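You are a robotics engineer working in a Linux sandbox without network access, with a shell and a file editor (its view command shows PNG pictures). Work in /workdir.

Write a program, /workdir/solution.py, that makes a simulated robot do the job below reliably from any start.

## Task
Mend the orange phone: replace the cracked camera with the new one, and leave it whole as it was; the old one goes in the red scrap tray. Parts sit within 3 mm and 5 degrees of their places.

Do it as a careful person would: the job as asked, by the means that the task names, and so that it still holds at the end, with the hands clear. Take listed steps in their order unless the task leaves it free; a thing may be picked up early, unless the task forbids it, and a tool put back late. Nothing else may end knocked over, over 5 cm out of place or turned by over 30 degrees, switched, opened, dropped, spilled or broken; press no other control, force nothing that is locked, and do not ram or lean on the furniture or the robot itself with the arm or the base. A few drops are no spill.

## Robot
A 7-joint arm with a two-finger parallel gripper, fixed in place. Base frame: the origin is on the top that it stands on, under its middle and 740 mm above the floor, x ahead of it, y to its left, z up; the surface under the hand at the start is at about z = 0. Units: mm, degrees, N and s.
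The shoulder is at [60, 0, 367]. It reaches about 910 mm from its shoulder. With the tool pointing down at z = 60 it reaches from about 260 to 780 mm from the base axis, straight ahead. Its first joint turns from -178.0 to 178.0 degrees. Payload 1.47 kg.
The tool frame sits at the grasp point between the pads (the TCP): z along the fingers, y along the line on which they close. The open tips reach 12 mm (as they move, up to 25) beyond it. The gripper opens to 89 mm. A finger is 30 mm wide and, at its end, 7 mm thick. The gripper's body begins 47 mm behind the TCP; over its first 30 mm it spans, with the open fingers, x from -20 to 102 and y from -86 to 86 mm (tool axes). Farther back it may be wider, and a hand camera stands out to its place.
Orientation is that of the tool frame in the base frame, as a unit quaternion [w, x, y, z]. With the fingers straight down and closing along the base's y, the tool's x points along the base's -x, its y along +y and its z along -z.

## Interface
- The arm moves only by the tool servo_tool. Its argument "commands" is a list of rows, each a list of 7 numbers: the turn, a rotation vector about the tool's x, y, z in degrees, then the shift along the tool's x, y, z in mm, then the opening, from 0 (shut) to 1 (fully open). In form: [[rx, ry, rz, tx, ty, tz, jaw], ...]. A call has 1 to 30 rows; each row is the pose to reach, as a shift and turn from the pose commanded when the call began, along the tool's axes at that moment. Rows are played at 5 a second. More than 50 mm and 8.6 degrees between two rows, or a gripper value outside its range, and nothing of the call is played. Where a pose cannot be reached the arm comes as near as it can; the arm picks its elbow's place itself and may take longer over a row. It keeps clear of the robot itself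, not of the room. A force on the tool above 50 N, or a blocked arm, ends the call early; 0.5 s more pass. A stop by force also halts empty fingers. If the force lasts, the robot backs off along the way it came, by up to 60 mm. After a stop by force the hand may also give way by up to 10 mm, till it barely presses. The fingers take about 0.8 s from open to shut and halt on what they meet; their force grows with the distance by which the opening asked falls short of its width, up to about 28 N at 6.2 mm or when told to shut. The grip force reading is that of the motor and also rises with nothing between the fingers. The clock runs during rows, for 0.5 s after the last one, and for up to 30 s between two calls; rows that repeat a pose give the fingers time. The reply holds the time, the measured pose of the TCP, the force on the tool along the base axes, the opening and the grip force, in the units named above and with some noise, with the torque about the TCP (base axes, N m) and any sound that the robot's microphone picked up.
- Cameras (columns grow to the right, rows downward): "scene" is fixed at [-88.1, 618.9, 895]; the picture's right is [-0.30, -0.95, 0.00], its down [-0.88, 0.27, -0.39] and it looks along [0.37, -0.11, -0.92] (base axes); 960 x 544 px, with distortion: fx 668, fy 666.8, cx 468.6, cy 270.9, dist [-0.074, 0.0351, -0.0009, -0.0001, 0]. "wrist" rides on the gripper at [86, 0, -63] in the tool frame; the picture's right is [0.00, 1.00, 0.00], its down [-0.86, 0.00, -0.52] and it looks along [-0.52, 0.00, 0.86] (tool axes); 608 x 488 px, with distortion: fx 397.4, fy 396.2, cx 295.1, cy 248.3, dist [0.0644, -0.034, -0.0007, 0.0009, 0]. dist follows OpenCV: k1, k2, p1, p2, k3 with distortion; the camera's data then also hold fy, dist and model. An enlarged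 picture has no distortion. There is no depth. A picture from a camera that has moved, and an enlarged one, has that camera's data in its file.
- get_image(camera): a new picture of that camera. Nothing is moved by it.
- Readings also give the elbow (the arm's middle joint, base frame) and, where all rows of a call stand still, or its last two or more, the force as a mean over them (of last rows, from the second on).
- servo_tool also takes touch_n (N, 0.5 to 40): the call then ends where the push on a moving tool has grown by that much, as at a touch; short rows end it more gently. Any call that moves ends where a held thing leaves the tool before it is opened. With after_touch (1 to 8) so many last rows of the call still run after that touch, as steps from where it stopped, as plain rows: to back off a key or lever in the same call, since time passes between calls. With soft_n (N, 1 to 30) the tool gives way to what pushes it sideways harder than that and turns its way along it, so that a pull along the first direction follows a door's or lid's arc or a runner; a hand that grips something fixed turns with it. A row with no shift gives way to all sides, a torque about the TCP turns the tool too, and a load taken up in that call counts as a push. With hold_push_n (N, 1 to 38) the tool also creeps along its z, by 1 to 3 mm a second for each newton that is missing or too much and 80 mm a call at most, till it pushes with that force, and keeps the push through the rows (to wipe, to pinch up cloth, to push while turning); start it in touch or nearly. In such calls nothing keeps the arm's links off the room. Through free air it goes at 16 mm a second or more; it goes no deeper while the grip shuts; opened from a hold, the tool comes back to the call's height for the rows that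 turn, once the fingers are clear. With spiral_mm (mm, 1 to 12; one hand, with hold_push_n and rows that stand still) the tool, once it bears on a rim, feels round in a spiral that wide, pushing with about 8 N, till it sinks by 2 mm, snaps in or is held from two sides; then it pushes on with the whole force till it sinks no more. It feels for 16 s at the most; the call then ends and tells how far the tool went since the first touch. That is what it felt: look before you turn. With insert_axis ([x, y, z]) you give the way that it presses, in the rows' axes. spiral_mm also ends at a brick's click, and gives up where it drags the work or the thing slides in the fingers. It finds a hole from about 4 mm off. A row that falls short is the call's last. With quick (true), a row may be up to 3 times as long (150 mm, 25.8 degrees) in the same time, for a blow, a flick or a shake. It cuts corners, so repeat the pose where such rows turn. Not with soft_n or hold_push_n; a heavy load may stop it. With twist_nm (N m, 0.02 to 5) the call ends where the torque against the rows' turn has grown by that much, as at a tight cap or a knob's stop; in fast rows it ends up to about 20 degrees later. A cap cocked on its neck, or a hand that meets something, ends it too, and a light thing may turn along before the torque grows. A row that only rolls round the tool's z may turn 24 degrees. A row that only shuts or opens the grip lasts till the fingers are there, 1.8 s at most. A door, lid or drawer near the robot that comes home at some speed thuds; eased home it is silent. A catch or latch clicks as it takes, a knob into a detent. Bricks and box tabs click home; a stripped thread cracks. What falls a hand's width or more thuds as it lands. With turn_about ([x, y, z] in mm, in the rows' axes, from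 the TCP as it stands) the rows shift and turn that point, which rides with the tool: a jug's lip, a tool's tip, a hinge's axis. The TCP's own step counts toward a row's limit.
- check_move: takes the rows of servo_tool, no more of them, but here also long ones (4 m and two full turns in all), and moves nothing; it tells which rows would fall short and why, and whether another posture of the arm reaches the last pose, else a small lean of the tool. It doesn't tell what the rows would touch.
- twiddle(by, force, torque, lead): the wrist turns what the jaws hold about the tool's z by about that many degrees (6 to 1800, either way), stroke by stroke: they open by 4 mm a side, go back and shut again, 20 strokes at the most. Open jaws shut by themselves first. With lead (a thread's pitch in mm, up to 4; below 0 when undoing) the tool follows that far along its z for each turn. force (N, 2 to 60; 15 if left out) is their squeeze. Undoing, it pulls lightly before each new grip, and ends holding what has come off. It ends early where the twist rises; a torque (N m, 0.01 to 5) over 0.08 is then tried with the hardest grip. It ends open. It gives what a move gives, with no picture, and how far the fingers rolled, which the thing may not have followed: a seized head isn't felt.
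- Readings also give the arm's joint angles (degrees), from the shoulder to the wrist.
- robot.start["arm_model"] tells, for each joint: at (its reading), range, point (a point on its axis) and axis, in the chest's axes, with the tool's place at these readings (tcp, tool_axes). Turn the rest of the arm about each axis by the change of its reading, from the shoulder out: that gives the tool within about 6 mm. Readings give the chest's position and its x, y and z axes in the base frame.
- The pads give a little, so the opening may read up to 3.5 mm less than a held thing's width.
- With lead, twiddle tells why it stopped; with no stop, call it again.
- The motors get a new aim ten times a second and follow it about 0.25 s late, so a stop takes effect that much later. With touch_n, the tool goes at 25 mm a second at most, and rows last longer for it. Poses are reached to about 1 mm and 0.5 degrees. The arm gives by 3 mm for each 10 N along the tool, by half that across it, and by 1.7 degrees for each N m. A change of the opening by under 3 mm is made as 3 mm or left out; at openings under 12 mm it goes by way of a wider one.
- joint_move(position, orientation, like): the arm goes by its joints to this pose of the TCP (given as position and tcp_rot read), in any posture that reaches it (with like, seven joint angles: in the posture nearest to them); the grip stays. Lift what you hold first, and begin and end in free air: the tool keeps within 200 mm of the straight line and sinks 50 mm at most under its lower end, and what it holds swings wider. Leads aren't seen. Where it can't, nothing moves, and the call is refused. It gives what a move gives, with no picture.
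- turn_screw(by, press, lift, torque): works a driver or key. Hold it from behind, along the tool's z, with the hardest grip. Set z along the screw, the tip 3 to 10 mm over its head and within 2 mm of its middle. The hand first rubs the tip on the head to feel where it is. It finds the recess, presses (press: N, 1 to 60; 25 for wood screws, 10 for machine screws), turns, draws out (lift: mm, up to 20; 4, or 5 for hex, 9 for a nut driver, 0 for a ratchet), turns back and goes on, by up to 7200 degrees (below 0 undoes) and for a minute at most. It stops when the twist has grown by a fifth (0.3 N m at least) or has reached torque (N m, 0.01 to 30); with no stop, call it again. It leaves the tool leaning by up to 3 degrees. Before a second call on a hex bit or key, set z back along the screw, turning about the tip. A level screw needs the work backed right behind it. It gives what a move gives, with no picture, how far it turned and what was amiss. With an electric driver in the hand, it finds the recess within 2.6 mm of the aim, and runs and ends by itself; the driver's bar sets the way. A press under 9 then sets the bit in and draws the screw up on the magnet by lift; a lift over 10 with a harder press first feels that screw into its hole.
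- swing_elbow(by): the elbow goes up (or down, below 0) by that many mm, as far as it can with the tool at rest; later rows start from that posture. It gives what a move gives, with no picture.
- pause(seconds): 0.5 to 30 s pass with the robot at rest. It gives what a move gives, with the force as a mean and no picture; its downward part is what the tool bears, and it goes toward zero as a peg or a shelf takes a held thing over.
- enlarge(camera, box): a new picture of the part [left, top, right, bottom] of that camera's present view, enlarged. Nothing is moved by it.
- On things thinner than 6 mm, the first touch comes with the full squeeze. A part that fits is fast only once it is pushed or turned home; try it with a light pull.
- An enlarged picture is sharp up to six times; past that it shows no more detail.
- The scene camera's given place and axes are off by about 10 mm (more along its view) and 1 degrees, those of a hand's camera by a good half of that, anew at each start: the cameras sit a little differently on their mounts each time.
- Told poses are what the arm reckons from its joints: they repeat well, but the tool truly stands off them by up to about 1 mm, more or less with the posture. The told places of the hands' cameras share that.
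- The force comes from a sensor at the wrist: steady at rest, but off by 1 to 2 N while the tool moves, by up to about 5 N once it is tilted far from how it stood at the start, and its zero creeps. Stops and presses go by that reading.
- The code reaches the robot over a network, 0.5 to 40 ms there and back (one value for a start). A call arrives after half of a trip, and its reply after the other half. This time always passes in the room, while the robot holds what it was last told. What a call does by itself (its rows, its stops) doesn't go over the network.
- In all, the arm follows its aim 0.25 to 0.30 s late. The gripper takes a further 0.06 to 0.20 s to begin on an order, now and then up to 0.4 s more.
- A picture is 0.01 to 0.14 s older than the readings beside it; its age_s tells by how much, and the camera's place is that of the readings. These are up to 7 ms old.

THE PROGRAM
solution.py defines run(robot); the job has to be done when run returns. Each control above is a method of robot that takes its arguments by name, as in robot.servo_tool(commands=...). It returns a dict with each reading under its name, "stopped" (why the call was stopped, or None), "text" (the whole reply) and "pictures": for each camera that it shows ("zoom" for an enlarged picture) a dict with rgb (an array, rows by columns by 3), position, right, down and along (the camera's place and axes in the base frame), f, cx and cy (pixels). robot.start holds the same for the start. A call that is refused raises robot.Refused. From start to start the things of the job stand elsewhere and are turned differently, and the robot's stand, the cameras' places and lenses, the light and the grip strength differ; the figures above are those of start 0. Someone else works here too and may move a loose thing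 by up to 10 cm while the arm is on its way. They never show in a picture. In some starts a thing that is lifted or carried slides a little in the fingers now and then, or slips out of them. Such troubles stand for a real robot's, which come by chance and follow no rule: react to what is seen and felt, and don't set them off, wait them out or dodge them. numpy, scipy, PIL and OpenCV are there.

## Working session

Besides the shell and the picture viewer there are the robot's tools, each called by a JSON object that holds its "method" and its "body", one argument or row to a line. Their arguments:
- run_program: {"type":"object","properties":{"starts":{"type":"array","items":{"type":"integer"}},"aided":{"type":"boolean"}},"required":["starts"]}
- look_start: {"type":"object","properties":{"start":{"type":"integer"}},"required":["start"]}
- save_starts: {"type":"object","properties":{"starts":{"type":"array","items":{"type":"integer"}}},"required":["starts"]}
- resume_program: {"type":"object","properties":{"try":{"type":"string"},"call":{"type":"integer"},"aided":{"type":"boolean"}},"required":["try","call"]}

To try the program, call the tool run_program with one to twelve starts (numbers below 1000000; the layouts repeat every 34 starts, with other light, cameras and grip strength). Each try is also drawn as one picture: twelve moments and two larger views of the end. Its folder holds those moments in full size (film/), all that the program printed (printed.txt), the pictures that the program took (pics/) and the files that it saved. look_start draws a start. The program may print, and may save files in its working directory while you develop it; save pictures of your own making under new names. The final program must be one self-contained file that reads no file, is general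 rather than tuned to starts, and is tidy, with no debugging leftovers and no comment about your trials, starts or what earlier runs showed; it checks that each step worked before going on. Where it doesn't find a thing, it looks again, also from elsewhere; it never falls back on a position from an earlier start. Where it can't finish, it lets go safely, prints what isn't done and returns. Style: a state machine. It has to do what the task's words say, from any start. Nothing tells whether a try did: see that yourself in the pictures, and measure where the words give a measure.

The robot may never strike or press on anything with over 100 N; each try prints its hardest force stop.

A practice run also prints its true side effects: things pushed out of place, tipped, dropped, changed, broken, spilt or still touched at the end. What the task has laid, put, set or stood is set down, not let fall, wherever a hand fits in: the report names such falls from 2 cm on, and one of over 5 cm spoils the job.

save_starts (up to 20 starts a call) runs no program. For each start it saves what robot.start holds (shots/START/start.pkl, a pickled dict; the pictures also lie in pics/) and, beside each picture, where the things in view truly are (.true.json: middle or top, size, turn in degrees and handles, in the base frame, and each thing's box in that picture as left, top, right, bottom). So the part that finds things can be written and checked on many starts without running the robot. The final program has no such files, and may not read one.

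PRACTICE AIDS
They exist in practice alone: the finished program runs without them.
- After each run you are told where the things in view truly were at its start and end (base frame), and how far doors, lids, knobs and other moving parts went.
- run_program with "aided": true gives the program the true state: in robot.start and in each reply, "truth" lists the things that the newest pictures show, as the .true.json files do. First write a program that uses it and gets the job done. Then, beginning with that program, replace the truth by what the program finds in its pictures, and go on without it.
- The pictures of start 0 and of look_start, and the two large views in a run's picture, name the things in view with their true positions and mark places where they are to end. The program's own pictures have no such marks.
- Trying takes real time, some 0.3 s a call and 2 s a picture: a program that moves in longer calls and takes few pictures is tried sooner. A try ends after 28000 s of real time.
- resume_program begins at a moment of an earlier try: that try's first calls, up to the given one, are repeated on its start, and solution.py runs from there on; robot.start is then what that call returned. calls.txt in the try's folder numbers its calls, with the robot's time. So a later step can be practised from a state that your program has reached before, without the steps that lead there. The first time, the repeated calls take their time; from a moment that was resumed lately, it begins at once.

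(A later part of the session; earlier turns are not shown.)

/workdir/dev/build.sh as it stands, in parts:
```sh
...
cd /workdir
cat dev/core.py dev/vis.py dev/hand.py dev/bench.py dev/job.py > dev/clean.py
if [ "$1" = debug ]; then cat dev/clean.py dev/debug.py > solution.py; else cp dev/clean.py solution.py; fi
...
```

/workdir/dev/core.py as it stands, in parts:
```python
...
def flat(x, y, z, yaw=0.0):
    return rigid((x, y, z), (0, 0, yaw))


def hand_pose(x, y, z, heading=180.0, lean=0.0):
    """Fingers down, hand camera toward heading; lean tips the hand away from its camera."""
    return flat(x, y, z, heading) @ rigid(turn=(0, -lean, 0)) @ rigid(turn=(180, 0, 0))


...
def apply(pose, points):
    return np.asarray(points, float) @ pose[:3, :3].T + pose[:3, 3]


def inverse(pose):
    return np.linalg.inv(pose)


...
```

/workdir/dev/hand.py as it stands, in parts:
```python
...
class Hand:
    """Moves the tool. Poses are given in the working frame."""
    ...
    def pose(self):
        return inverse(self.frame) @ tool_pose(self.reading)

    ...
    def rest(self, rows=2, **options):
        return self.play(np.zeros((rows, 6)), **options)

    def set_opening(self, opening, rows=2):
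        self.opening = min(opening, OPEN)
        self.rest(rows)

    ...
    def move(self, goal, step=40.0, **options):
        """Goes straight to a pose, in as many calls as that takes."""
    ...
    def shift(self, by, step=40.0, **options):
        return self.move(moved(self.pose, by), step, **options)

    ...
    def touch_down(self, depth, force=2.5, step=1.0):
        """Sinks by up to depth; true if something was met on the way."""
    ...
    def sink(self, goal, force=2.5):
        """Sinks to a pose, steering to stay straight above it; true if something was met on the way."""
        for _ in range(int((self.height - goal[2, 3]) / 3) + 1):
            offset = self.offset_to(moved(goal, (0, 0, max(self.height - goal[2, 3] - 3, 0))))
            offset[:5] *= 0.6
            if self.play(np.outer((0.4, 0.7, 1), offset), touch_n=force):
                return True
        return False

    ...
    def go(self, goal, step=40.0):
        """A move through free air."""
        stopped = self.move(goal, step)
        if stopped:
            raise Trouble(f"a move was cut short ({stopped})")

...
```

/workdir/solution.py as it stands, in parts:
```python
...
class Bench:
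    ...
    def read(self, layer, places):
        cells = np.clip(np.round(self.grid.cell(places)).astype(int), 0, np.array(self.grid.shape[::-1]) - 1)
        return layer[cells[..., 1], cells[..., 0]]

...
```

{"method": "run_program", "body": {
  "starts": [1,13,8,12],
  "aided": true
}}

```text
start 1: the program ran to its end; ended at 578 s after 433 calls; force stops 0; side effects: none; picture: runs/033_start1/film.png
truly, at the start (base frame, mm): opened chassis middle [520.0, -220.0, 23.0], turned -180.0 degrees; rear shell middle [520.0, -220.0, 30.0], turned -180.0 degrees; new camera middle [495.0, -96.0, 2.0], turned 107.0 degrees; bumper case middle [520.0, -220.0, 31.0], turned -180.0 degrees; red scrap tray top [626.0, -317.0, 4.0], turned -126.0 degrees
truly, at the end (base frame, mm): rear shell middle [520.0, -220.0, 30.0], turned -180.0 degrees; bumper case middle [520.0, -220.0, 31.0], turned -180.0 degrees; cracked camera middle [620.0, -314.0, 6.0], turned -180.0 degrees; red scrap tray top [626.0, -317.0, 4.0], turned -126.0 degrees; scrap tray middle [626.0, -317.0, 8.0], turned -126.0 degrees; repair leaflet middle [453.0, -519.0, 133.0], turned 180.0 degrees; round cell middle [130.0, -237.0, 35.0], turned -130.0 degrees; round cell middle [130.0, -185.0, 35.0], turned 180.0 degrees; contact plate middle [120.0, -317.0, 19.0], turned -178.0 degrees
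calls 433 t 578.1 real 518

start 13: the program ran to its end; ended at 724 s after 550 calls; force stops 0; side effects: mend case is still touched; picture: runs/033_start13/film.png
truly, at the start (base frame, mm): opened chassis middle [354.0, -594.0, 23.0], turned 135.0 degrees; rear shell middle [354.0, -594.0, 30.0], turned 135.0 degrees; new camera middle [283.0, -583.0, 7.0], turned 157.0 degrees; bumper case middle [354.0, -594.0, 31.0], turned 135.0 degrees; red scrap tray top [450.0, -500.0, 4.0], turned 123.0 degrees; scrap tray middle [450.0, -500.0, 8.0], turned 123.0 degrees; round cell middle [103.0, -293.0, 35.0], turned 135.0 degrees; round cell middle [73.0, -264.0, 35.0], turned -125.0 degrees; round cell middle [43.0, -234.0, 35.0], turned -25.0 degrees; repair leaflet middle [159.0, -733.0, 133.0], turned 142.0 degrees
truly, at the end (base frame, mm): opened chassis middle [354.0, -594.0, 23.0], turned 135.0 degrees; rear shell middle [354.0, -594.0, 30.0], turned 136.0 degrees; bumper case middle [348.0, -616.0, 166.0], turned 134.0 degrees; cracked camera middle [457.0, -495.0, 6.0], turned 135.0 degrees; red scrap tray top [450.0, -501.0, 4.0], turned 123.0 degrees; repair leaflet middle [159.0, -733.0, 133.0], turned 142.0 degrees; scrap tray middle [450.0, -501.0, 8.0], turned 123.0 degrees; round cell middle [66.0, -330.0, 35.0], turned -175.0 degrees; round cell middle [103.0, -293.0, 35.0], turned 135.0 degrees
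174 pull_off the fingers missed the lens bracket
511 check_seat the bumper case does not sit right
550 fetch the bumper case does not show
debug stop
calls 550 t 724.1 real 665

start 8: the program ran to its end; ended at 725 s after 531 calls; force stops 0; side effects: none; picture: runs/033_start8/film.png
truly, at the start (base frame, mm): opened chassis middle [559.0, 177.0, 23.0], turned -135.0 degrees; rear shell middle [559.0, 177.0, 30.0], turned -135.0 degrees; new camera middle [513.0, 311.0, 2.0], turned -56.0 degrees; bumper case middle [559.0, 177.0, 31.0], turned -135.0 degrees; red scrap tray top [465.0, 114.0, 6.0], turned 144.0 degrees; scrap tray middle [465.0, 114.0, 10.0], turned 144.0 degrees; round cell middle [258.0, -74.0, 35.0], turned -135.0 degrees
truly, at the end (base frame, mm): rear shell middle [559.0, 177.0, 30.0], turned -135.0 degrees; bumper case middle [559.0, 177.0, 31.0], turned -135.0 degrees; cracked camera middle [462.0, 109.0, 8.0], turned -135.0 degrees; red scrap tray top [465.0, 114.0, 6.0], turned 144.0 degrees; scrap tray middle [465.0, 114.0, 10.0], turned 144.0 degrees; repair leaflet middle [687.0, -36.0, 133.0], turned -129.0 degrees; round cell middle [295.0, -111.0, 35.0], turned -85.0 degrees; round cell middle [258.0, -74.0, 35.0], turned -135.0 degrees; contact plate middle [344.0, -175.0, 19.0], turned -133.0 degrees
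202 seat a move was cut short (stopped in row 12: the held thing left the tool; the commanded pose is now the measured one)
273 seat the new camera does not go in
calls 531 t 725.0 real 633

start 12: the program ran to its end; ended at 568 s after 442 calls; force stops 0; side effects: none; picture: runs/033_start12/film.png
truly, at the start (base frame, mm): opened chassis middle [594.0, 212.0, 23.0], turned -135.0 degrees; rear shell middle [594.0, 212.0, 30.0], turned -135.0 degrees; new camera middle [659.0, 271.0, 2.0], turned -11.0 degrees; bumper case middle [594.0, 212.0, 31.0], turned -135.0 degrees; red scrap tray top [702.0, 405.0, 4.0], turned -104.0 degrees; contact plate middle [380.0, -139.0, 19.0], turned -133.0 degrees; round cell middle [330.0, -76.0, 35.0], turned -85.0 degrees; round cell middle [300.0, -105.0, 35.0], turned 15.0 degrees; repair leaflet middle [731.0, -38.0, 133.0], turned -140.0 degrees; round cell middle [293.0, -39.0, 35.0], turned -135.0 degrees; round cell middle [271.0, -135.0, 35.0], turned 115.0 degrees; round cell middle [264.0, -69.0, 35.0], turned -35.0 degrees; charger board middle [298.0, -221.0, 19.0], turned -137.0 degrees; round cell middle [241.0, -165.0, 35.0], turned -145.0 degrees; round cell middle [234.0, -98.0, 35.0], turned 65.0 degrees; round cell middle [204.0, -128.0, 35.0], turned 165.0 degrees
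truly, at the end (base frame, mm): rear shell middle [594.0, 212.0, 30.0], turned -135.0 degrees; bumper case middle [594.0, 212.0, 31.0], turned -135.0 degrees; cracked camera middle [693.0, 390.0, 6.0], turned -149.0 degrees; red scrap tray top [704.0, 404.0, 4.0], turned -104.0 degrees; scrap tray middle [704.0, 404.0, 8.0], turned -104.0 degrees; repair leaflet middle [731.0, -38.0, 133.0], turned -140.0 degrees; round cell middle [330.0, -76.0, 35.0], turned -85.0 degrees; round cell middle [293.0, -39.0, 35.0], turned -135.0 degrees; contact plate middle [380.0, -139.0, 19.0], turned -133.0 degrees
calls 442 t 568.0 real 502
```

```bash
cd /workdir; L=runs/033_start13/log.txt; sed -n '3,/^pull_off/p' $L | cut -c1-190; grep -B7 -A3 '!! 174' $L | cut -c1-190; sed -n '/^fetch bumper case/,/^recover/p' $L | cut -c1-190 | head -30; tail -3 runs/033_start13/calls.txt
```

```text
    survey 29 tray [-132.3    0.5   15.8   -0.     0.   -12.3]
check_new_camera new camera call 29 t 32.3
    inspect_camera 41 [ 43.4 -56.    4. ] -> [ 44.  -56.    4.4   0.    0.   22. ] leaning truth [ 43.5 -57.9   7. ] top 14.0 yaw 22.2 tilt 61
pick_up new camera call 41 t 41.9
     # 53 {'touch_n': 3} [ 43.4 -69.3  25.6] F [-0.2  0.1  0.5] w 25.5  stopped in row 3: touch
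    grip 56 tool [ 43.3 -69.2  26.8] head -92 w 13.7 hold [-13.2  -0.2  22.1]
lay_aside new camera call 57 t 68.7
     # 62 {'touch_n': 3} [ -9.7 -96.4  29. ] F [ 0.1 -0.1  0.2] w 13.7  stopped in row 8: touch
    release 64 [ -10.  -109.6    6.4    0.     0.    24. ]
    survey 71 tray [-132.     0.6   15.7   -0.     0.   -12.2]
check_new_camera new camera call 71 t 96.6
    inspect_camera 77 [ -10.  -109.6    6.4] -> [  -8.2 -113.3    6.4    0.     0.    10.3] up truth [  -7.9 -113.9    4. ] top 7.0 yaw -169.8 tilt 0
    survey 82 tray [-131.8    0.5   16.2    0.     0.   -12.5]
pull_off bumper case call 82 t 108.0
lay_aside top shield call 151 t 202.0
     # 154 {'touch_n': 3} [  85.6 -115.2   28.1] F [0.1 0.  0.4] w 54.0  stopped in row 8: touch
    release 156 [  85.6 -114.8   10.6    0.     0.     0.1]
    survey 162 tray [-132.9    0.4   15.7   -0.     0.   -12.3]
pull_off lens bracket call 162 t 219.4
    refit 166 [48.1 -0.1 32.2  0.  -0.  -0.2] share 0.81 moved [ 0.1 -0.1  0.   0.  -0.  -0.2] truth [49.   0.1 30. ] top 33.0 yaw 0.2 tilt 0
     # 173 {} [47.   0.  55.9] F [-2.4  1.2  7.7] w 0.0  stopped in row 2: the held thing left the tool
!! 174 the fingers missed the lens bracket
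recover lens bracket call 174 t 236.0
     # 175 {} [47.5  0.  56. ] F [0.2 0.1 0.7] w 0.0  stopped in row 1: the held thing left the tool
    release 177 [48.3 -0.2 32.1  0.   0.  -0.2]
fetch bumper case call 453 t 594.5
    inspect_layer 456 [  -9.6 -179.4   13.     0.     0.     0. ] -> [  -6.8 -179.6   13.     0.     0.    -0.1] truth [  -6.3 -180.4    8. ] top 13.0 yaw 0.2 tilt 0
pick_up bumper case call 456 t 599.3
    refit 459 [  -6.1 -179.9   13.     0.    -0.    -0.1] share 0.70 moved [ 0.8 -0.3  0.   0.  -0.   0. ] truth [  -6.3 -180.4    8. ] top 13.0 yaw 0.2 tilt 0
     # 468 {} [  -5.7 -179.5   31. ] F [-0.3 -0.2  1.1] w 39.2  stopped in row 2: the held thing left the tool
    grip 470 tool [  -6.2 -179.1   31.2] head -180 w 30.0 hold [-0.1 -0.8 18.2]
seat bumper case call 471 t 618.6
    refit 477 [-3.8  1.  47.   0.1 -0.7  0. ] share 0.83 moved [-2.7  0.  -2.3 -0.  -0.4 -0.3] truth [-2.6  0.7 41. ] top 47.0 yaw 0.2 tilt 0
     # 484 {'touch_n': 2.5} [ 1.9  1.3 67.7] F [ 0.  -0.4  0.4] w 31.1  stopped in row 3: touch
     # 485 {'hold_push_n': 6, 'spiral_mm': 3} [ 1.6  0.6 59.2] F [-1.2  0.9  4.8] w 31.1  stopped in row 3: it sank and bears again, or is held from two sides
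    insert 486 home [ 1.8  0.7 56.8] -179.1 at [ 1.6  0.6 59.2] -179.0 True
     # 487 {'hold_push_n': 8, 'soft_n': 2} [ 1.6  0.5 59. ] F [-1.6  1.6  6.4] w 31.1  
     # 488 {'hold_push_n': 14, 'soft_n': 2} [ 1.6  0.5 58.9] F [-1.8  2.4 12.2] w 31.1  
     # 489 {'hold_push_n': 20, 'soft_n': 2} [ 1.6  0.3 58.9] F [-1.6  2.6 17.8] w 31.1  
     # 490 {'hold_push_n': 26, 'soft_n': 2} [ 1.7  0.3 58.8] F [-1.2  2.1 23.5] w 31.1  
     # 491 {'hold_push_n': 32, 'soft_n': 2} [ 1.6  0.2 58.8] F [-0.9  1.8 29.5] w 31.1  
     # 492 {'hold_push_n': 38, 'soft_n': 2} [ 1.6  0.2 58.7] F [-1.6  2.1 36.2] w 31.1  
    release 504 [-0.8  0.4 38.7  0.   0.   0.4]
press_from_above bumper case call 504 t 672.6
     # 507 {'touch_n': 2.5} [-0.9  1.2 67.1] F [-0.1 -0.2  0.5] w 31.9  stopped in row 5: touch
check_seat bumper case call 508 t 678.7
    refit 511 [-5.7  0.3 36.5 -0.   1.2  0.1] share 0.19 moved [-4.5 -0.7  0.  -0.   1.2 -0.4] truth [-2.6  0.7 58. ] top 63.0 yaw 0.2 tilt 0
!! 511 the bumper case does not sit right
recover bumper case call 511 t 681.0
fetch bumper case call 518 t 688.8
    inspect_layer 521 [-5.7  0.3 36.5 -0.   1.2  0.1] -> None truth [ -6.8  -0.7 149. ] top 155.0 yaw 0.2 tilt 0
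    inspect_layer 527 [-42.6   6.3  46.1  -2.1   1.6 -90.7] -> None truth [-43.6   4.8 159. ] top 165.0 yaw 0.2 tilt 0
    inspect_layer 529 [-42.6   6.3  46.1   1.6   2.1  89.3] -> None truth [-43.6   4.8 159. ] top 165.0 yaw 0.2 tilt 0
    inspect_layer 532 [-124.8   -8.8    6.2  -12.3   16.1   76.7] -> None truth [-125.6   -9.6  118. ] top 124.0 yaw 0.2 tilt 0
    inspect_layer 535 [-153.2    1.6    2.6    0.8   10.7  -12.5] -> None truth [-153.9    1.7  115. ] top 121.0 yaw 0.2 tilt 0
548 723.3 s servo_tool
549 724.1 s servo_tool
550 724.1 s enlarge
```

```bash
cd /workdir && L=runs/033_start8/log.txt; sed -n '/^fetch new camera/,/^check_seat new/p' $L | cut -c1-190; for s in 1 8 12 13; do grep -E ' insert ' runs/033_start$s/log.txt | cut -c1-120; done
```

```text
fetch new camera call 181 t 245.2
    inspect_camera 187 [-127.5   62.5    4.4] -> [-127.8   62.5    4.4    0.     0.    79.1] up truth [-128.2   62.6    2. ] top 5.0 yaw 79.1 tilt 0
pick_up new camera call 187 t 252.2
    refit 191 [-127.5   62.8    4.4    0.    -0.   -10.2] share 1.00 moved [ 0.3  0.3 -0.   0.  -0.   0.7] truth [-128.2   62.6    2. ] top 5.0 yaw 79.1 tilt 0
     # 196 {'touch_n': 3} [-126.3   68.9   25. ] F [ 0.  -0.1  0.5] w 19.2  stopped in row 3: touch
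    grip 199 tool [-126.2   69.    25.9] head 80 w 13.2 hold [-6.3 -0.1 21.8]
seat new camera call 200 t 269.9
     # 202 {} [47.3 21.1 66.9] F [0.2 0.  0.3] w 0.0  stopped in row 12: the held thing left the tool
!! 202 a move was cut short (stopped in row 12: the held thing left the tool; the commanded pose is now the measured one)
recover new camera call 202 t 276.4
    release 205 [47.2 14.9 34.9  0.   0.  -0.3]
    survey 211 tray [ -22.3 -109.5   16.    -0.     0.   -80.9]
fetch new camera call 211 t 289.0
    inspect_camera 217 [47.2 14.9 34.9] -> [47.6 14.4 34.9  0.   0.   9.6] up truth [47.3 14.8 30. ] top 33.0 yaw 99.1 tilt 0
pick_up new camera call 217 t 296.0
    refit 221 [48.1 17.2 34.9  0.   0.  10.4] share 0.93 moved [ 1.   2.7  0.   0.  -0.   0.8] truth [47.3 14.8 30. ] top 33.0 yaw 99.1 tilt 0
    grip 229 tool [46.4 23.6 52.8] head 101 w 13.2 hold [-6.5  0.4 17.9]
seat new camera call 230 t 312.1
    refit 235 [48.5 16.3 48.1  1.4 -0.1  0.3] share 0.98 moved [ 0.4  0.8 -0.2  1.4  0.   0.3] truth [48.  12.7 44. ] top 46.0 yaw 90.1 tilt 0
     # 242 {'touch_n': 2.5} [47.8 21.9 52.8] F [0.  0.1 0.6] w 13.2  stopped in row 3: touch
     # 243 {'hold_push_n': 6, 'spiral_mm': 3} [47.9 25.  52.5] F [-0.   2.1  6.2] w 13.2  stopped in row 3: it sank and bears again, or is held from two sides
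    insert 244 home [48.  21.9 48.2] 89.8 at [47.9 25.1 52.5] 89.5 False
    refit 248 [49.4 15.8 47.7  0.7 -0.2 -0.2] share 0.98 moved [ 1.4  0.7 -0.1  0.5  0.  -0.1] truth [48.7 12.  43. ] top 46.0 yaw 90.1 tilt 2
     # 255 {'touch_n': 2.5} [47.9 23.8 52.7] F [1.4 2.4 0.2] w 13.2  stopped in row 3: touch
     # 256 {'hold_push_n': 6, 'spiral_mm': 3} [45.7 22.3 52.3] F [0.  1.4 5.7] w 12.9  
    insert 258 home [47.9 22.1 48.2] 90.6 at [46.  21.6 52.4] 90.8 False
     # 259 {} [46.  20.1 63.6] F [ 0.2  0.3 -0.2] w 12.9 pop 
    refit 262 [48.2 15.8 49.1  0.4 -0.3  0.1] share 0.98 moved [ 0.5  0.8 -0.1  0.4  0.   0.1] truth [47.3 12.  45. ] top 47.0 yaw 90.1 tilt 2
     # 269 {'touch_n': 2.5} [47.7 21.6 52.8] F [0.2 0.1 0. ] w 12.9  stopped in row 3: touch
     # 270 {'hold_push_n': 6, 'spiral_mm': 3} [48.2 25.  52.4] F [-0.1  0.7  6.2] w 12.9  stopped in row 3: it sank and bears again, or is held from two sides
    insert 271 home [48.1 22.  48. ] 89.3 at [48.2 25.  52.4] 89.2 False
!! 273 the new camera does not go in
recover new camera call 273 t 382.7
     # 277 {'touch_n': 3} [-120.     6.3   24.9] F [0.2 0.2 0.6] w 12.9  stopped in row 9: touch
    release 279 [-120.1    0.2    4.4    0.     0.     0.2]
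    survey 285 tray [ -22.4 -109.4   16.1   -0.    -0.   -80.9]
fetch new camera call 285 t 404.7
    inspect_camera 291 [-120.1    0.2    4.4] -> [-119.4   -2.5    4.4    0.     0.     0. ] up truth [-120.3   -3.1    2. ] top 5.0 yaw 90.1 tilt 0
pick_up new camera call 291 t 411.6
    refit 295 [-119.2   -1.7    4.4    0.    -0.    -0.1] share 1.00 moved [ 0.2  0.8 -0.   0.  -0.  -0.1] truth [-120.3   -3.1    2. ] top 5.0 yaw 90.1 tilt 0
     # 300 {'touch_n': 3} [-118.5    4.7   25.2] F [-0.1 -0.2  0.4] w 19.2  stopped in row 3: touch
    grip 303 tool [-119.     4.6   26.2] head 90 w 12.9 hold [-6.4 -0.1 21.9]
seat new camera call 304 t 428.9
    refit 309 [49.3 14.7 45.5 -0.   0.  -0.1] share 0.98 moved [ 1.1 -0.2  0.  -0.  -0.   0. ] truth [48.  14.1 44. ] top 46.0 yaw 90.1 tilt 1
     # 317 {'touch_n': 2.5} [48.2 22.1 54. ] F [-0.8  0.   0.8] w 12.9  stopped in row 3: touch
    insert 317 home [48.  22.2 52.3] 90.1 at [48.2 22.1 54. ] 90.0 True
     # 318 {'hold_push_n': 8, 'soft_n': 2} [48.1 22.2 53.8] F [-2.9 -0.5  7.1] w 12.9  
     # 319 {'hold_push_n': 14, 'soft_n': 2} [47.7 21.3 52.7] F [-3.1 -0.5 12.4] w 12.9 snap 
    release 324 [47.7 14.2 31.2  0.   0.  -0.1]
check_seat new camera call 324 t 456.1
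    insert 211 home [49.2 20.1 52.9] 90.4 at [48.8 20.3 54. ] 90.5 True
    insert 261 home [48.9  1.3 53.1] -179.7 at [48.2  0.8 54.4] -179.6 True
    insert 306 home [37.6  1.6 50.6] 179.9 at [37.1 -0.  51.5] -179.9 True
    insert 353 home [ 1.3  1.3 49.1] 179.8 at [ 0.4  0.6 49.8] 180.0 True
    insert 403 home [ 1.7  1.5 49.2] -179.8 at [-0.2  0.8 50.6] -179.8 True
    insert 244 home [48.  21.9 48.2] 89.8 at [47.9 25.1 52.5] 89.5 False
    insert 258 home [47.9 22.1 48.2] 90.6 at [46.  21.6 52.4] 90.8 False
    insert 271 home [48.1 22.  48. ] 89.3 at [48.2 25.  52.4] 89.2 False
    insert 317 home [48.  22.2 52.3] 90.1 at [48.2 22.1 54. ] 90.0 True
    insert 363 home [47.5  0.8 52.4] 179.9 at [47.1  0.3 54.8] 179.9 True
    insert 406 home [36.5  0.4 49.4] -179.9 at [36.7  0.1 50.6] -179.9 True
    insert 455 home [ 1.2  0.1 48.1] 180.0 at [ 1.1 -0.2 49.4] 179.9 True
    insert 500 home [-1.3  0.2 48.1] 180.0 at [-2.1 -0.2 50.4] -179.7 True
    insert 215 home [47.9 19.8 52.2] 90.2 at [48.2 20.7 54.5] 90.3 True
    insert 264 home [47.7 -0.3 51.8] -179.9 at [47.8  0.1 53. ] -179.8 True
    insert 307 home [36.2  0.  50.6] 179.8 at [36.8 -0.1 51.2] 179.8 True
    insert 357 home [ 1.   0.1 48.4] -179.9 at [ 0.1  0.3 49.9] -179.5 True
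    insert 409 home [-0.5  0.1 49.2] -179.4 at [-0.2  0.3 50.4] -179.5 True
    insert 280 home [46.6 21.6 52.5] 90.6 at [48.1 21.3 53. ] 90.9 True
    insert 329 home [47.8 -0.7 52.5] -179.8 at [47.5 -0.7 53.6] -179.9 True
    insert 377 home [37.5 -0.8 50.2] -180.0 at [37.2 -0.2 52.4] 179.9 True
    insert 430 home [ 0.  -2.1 48. ] -179.3 at [-0.9  0.7 49.7] -179.3 True
    insert 486 home [ 1.8  0.7 56.8] -179.1 at [ 1.6  0.6 59.2] -179.0 True
```

```bash
cd /workdir && grep -A8 '^pick_up bumper' runs/033_start{1,8,12}/log.txt | grep -E 'grip|left' | cut -c1-170; python3 - <<'E'
def sub(s,a,b):
    assert s.count(a)==1,(s.count(a),a)
    return s.replace(a,b)
s=open('dev/hand.py').read()
s=sub(s,'''        for _ in range(int((self.height - goal[2, 3]) / 3) + 1):
            offset =''','''        for _ in range(20):
            if self.height < goal[2, 3] + 0.5:
                break
            offset =''')
open('dev/hand.py','w').write(s)
E
cat > dev/e2.py <<'E'

np.set_printoptions(suppress=True,linewidth=170,precision=1)
def run(robot):
    h=Hand(robot); h.frame=flat(354,-594,0,225); h.opening=72; h.rest(1)
    def case():
        r=robot.get_image(camera='wrist'); t=[t for t in r['truth'] if t['name']=='bumper case'][0]
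        return apply(inverse(h.frame),t['centre']),t['tilt']
    c,_=case()
    for z,slow in ((27.3,0),(25,0),(27.3,1),(26,0),(28.5,0),(25,1),(27.3,0),(26,0)):
        h.opening=72; h.go(hand_pose(c[0],c[1],42),10); h.sink(hand_pose(c[0],c[1],z),3); z0=h.height; ev=[]
        if slow:
            for o in (62,56,50,44,38,32):
                h.opening=o; s=h.rest(1); ev+= ['L%.0f'%h.width] if s else []
        h.opening=0
        for k in range(3):
            s=h.rest(2); ev+= ['L%.0f'%h.width] if s else []
        w0,z1,F=h.width,h.height,h.force
        h.shift((0,0,8),2); h.go(hand_pose(c[0],c[1],z1+39),5); c1,t1=case(); hold=h.height-c1[2]-5.5
        s=h.move(hand_pose(0,0,z1+39),20); w1=h.width; h.rest(3); w2=h.width; s2=h.move(hand_pose(0,0,h.height-4),2); h.rest(2); c2,t2=case()
        print(z,slow,'z0 %.1f z1 %.1f'%(z0,z1),F,ev,'w',w0,'hold %.1f'%hold,t1,'| over',w1,w2,h.width,'hold %.1f'%(h.height-c2[2]-5.5),c2-h.pose[:3,3],t2,(s or '')[:50],(s2 or '')[:50])
        if h.width<55: break
        h.shift((0,0,5),2); h.go(hand_pose(-6,-180,h.height),20); h.go(hand_pose(-6,-180,35),10); h.touch_down(15,3); h.set_opening(72,3); h.shift((0,0,15),5); c,_=case()
E
cat dev/core.py dev/vis.py dev/hand.py dev/e2.py > solution.py
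```

```text
runs/033_start1/log.txt-    grip 389 tool [  -8.1 -118.3   30. ] head -180 w 30.0 hold [ 0.6 -0.4 17. ]
runs/033_start8/log.txt-    grip 488 tool [  38.5 -199.9   29.7] head -180 w 30.0 hold [-0.5 -0.  16.7]
runs/033_start12/log.txt-    grip 396 tool [  -9.6 -119.6   30.1] head 180 w 29.5 hold [ 0.  -0.3 17.1]
```

{"method": "resume_program", "body": {
  "try": "033_start13",
  "call": 458,
  "aided": true
}}

```text
start 13: the program ran to its end; ended at 661 s after 44 calls; force stops 0; side effects: mend case is still touched; picture: runs/034_start13/film.png
truly, at the start (base frame, mm): opened chassis middle [354.0, -594.0, 23.0], turned 135.0 degrees; rear shell middle [354.0, -594.0, 30.0], turned 135.0 degrees; new camera middle [283.0, -583.0, 7.0], turned 157.0 degrees; bumper case middle [354.0, -594.0, 31.0], turned 135.0 degrees; red scrap tray top [450.0, -500.0, 4.0], turned 123.0 degrees; scrap tray middle [450.0, -500.0, 8.0], turned 123.0 degrees; round cell middle [103.0, -293.0, 35.0], turned 135.0 degrees; round cell middle [73.0, -264.0, 35.0], turned -125.0 degrees; round cell middle [43.0, -234.0, 35.0], turned -25.0 degrees; repair leaflet middle [159.0, -733.0, 133.0], turned 142.0 degrees
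truly, at the end (base frame, mm): opened chassis middle [354.0, -594.0, 23.0], turned 135.0 degrees; rear shell middle [354.0, -594.0, 30.0], turned 136.0 degrees; bumper case middle [354.0, -594.0, 41.0], turned 135.0 degrees; cracked camera middle [457.0, -495.0, 6.0], turned 135.0 degrees; red scrap tray top [450.0, -501.0, 4.0], turned 123.0 degrees; scrap tray middle [450.0, -501.0, 8.0], turned 123.0 degrees; repair leaflet middle [159.0, -733.0, 133.0], turned 142.0 degrees; round cell middle [66.0, -330.0, 35.0], turned -175.0 degrees; round cell middle [103.0, -293.0, 35.0], turned 135.0 degrees; contact plate middle [2.0, -380.0, 19.0], turned 137.0 degrees; round cell middle [36.0, -301.0, 35.0], turned -75.0 degrees; round cell middle [73.0, -264.0, 35.0], turned -125.0 degrees
27.3 0 z0 26.8 z1 29.5 [0.1 0.3 0.4] ['L30'] w 29.7 hold 15.8 1 | over 59.1 61.6 61.6 hold 11.8 [ -0.8  -0.8 -17.3] 0  
25 0 z0 25.2 z1 27.1 [-1.8  0.1  6.6] [] w 30.0 hold 13.8 1 | over 30.5 30.5 30.5 hold 20.6 [ -0.2  -0.5 -26.1] 0
```

```bash
cd /workdir; ls; ls dev; cat dev/build.sh; wc -l dev/core.py dev/vis.py dev/hand.py dev/bench.py dev/job.py dev/debug.py
```

```text
__pycache__
dev
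pics
runs
shots
solution.py
start0
bench.py
build.sh
clean.py
core.py
debug.py
e1.py
e2.py
hand.py
job.py
job_old.py
lib.py
mont.py
off.py
t1.py
t2.py
t3.py
t4.py
t5.py
t6.py
tab.py
vis.py
#!/bin/bash
cd /workdir
cat dev/core.py dev/vis.py dev/hand.py dev/bench.py dev/job.py > dev/clean.py
if [ "$1" = debug ]; then cat dev/clean.py dev/debug.py > solution.py; else cp dev/clean.py solution.py; fi
python3 -m py_compile solution.py && python3 -m pyflakes dev/clean.py 2>/dev/null; wc -l solution.py
  166 dev/core.py
  262 dev/vis.py
  170 dev/hand.py
  170 dev/bench.py
  709 dev/job.py
   65 dev/debug.py
 1542 total
```

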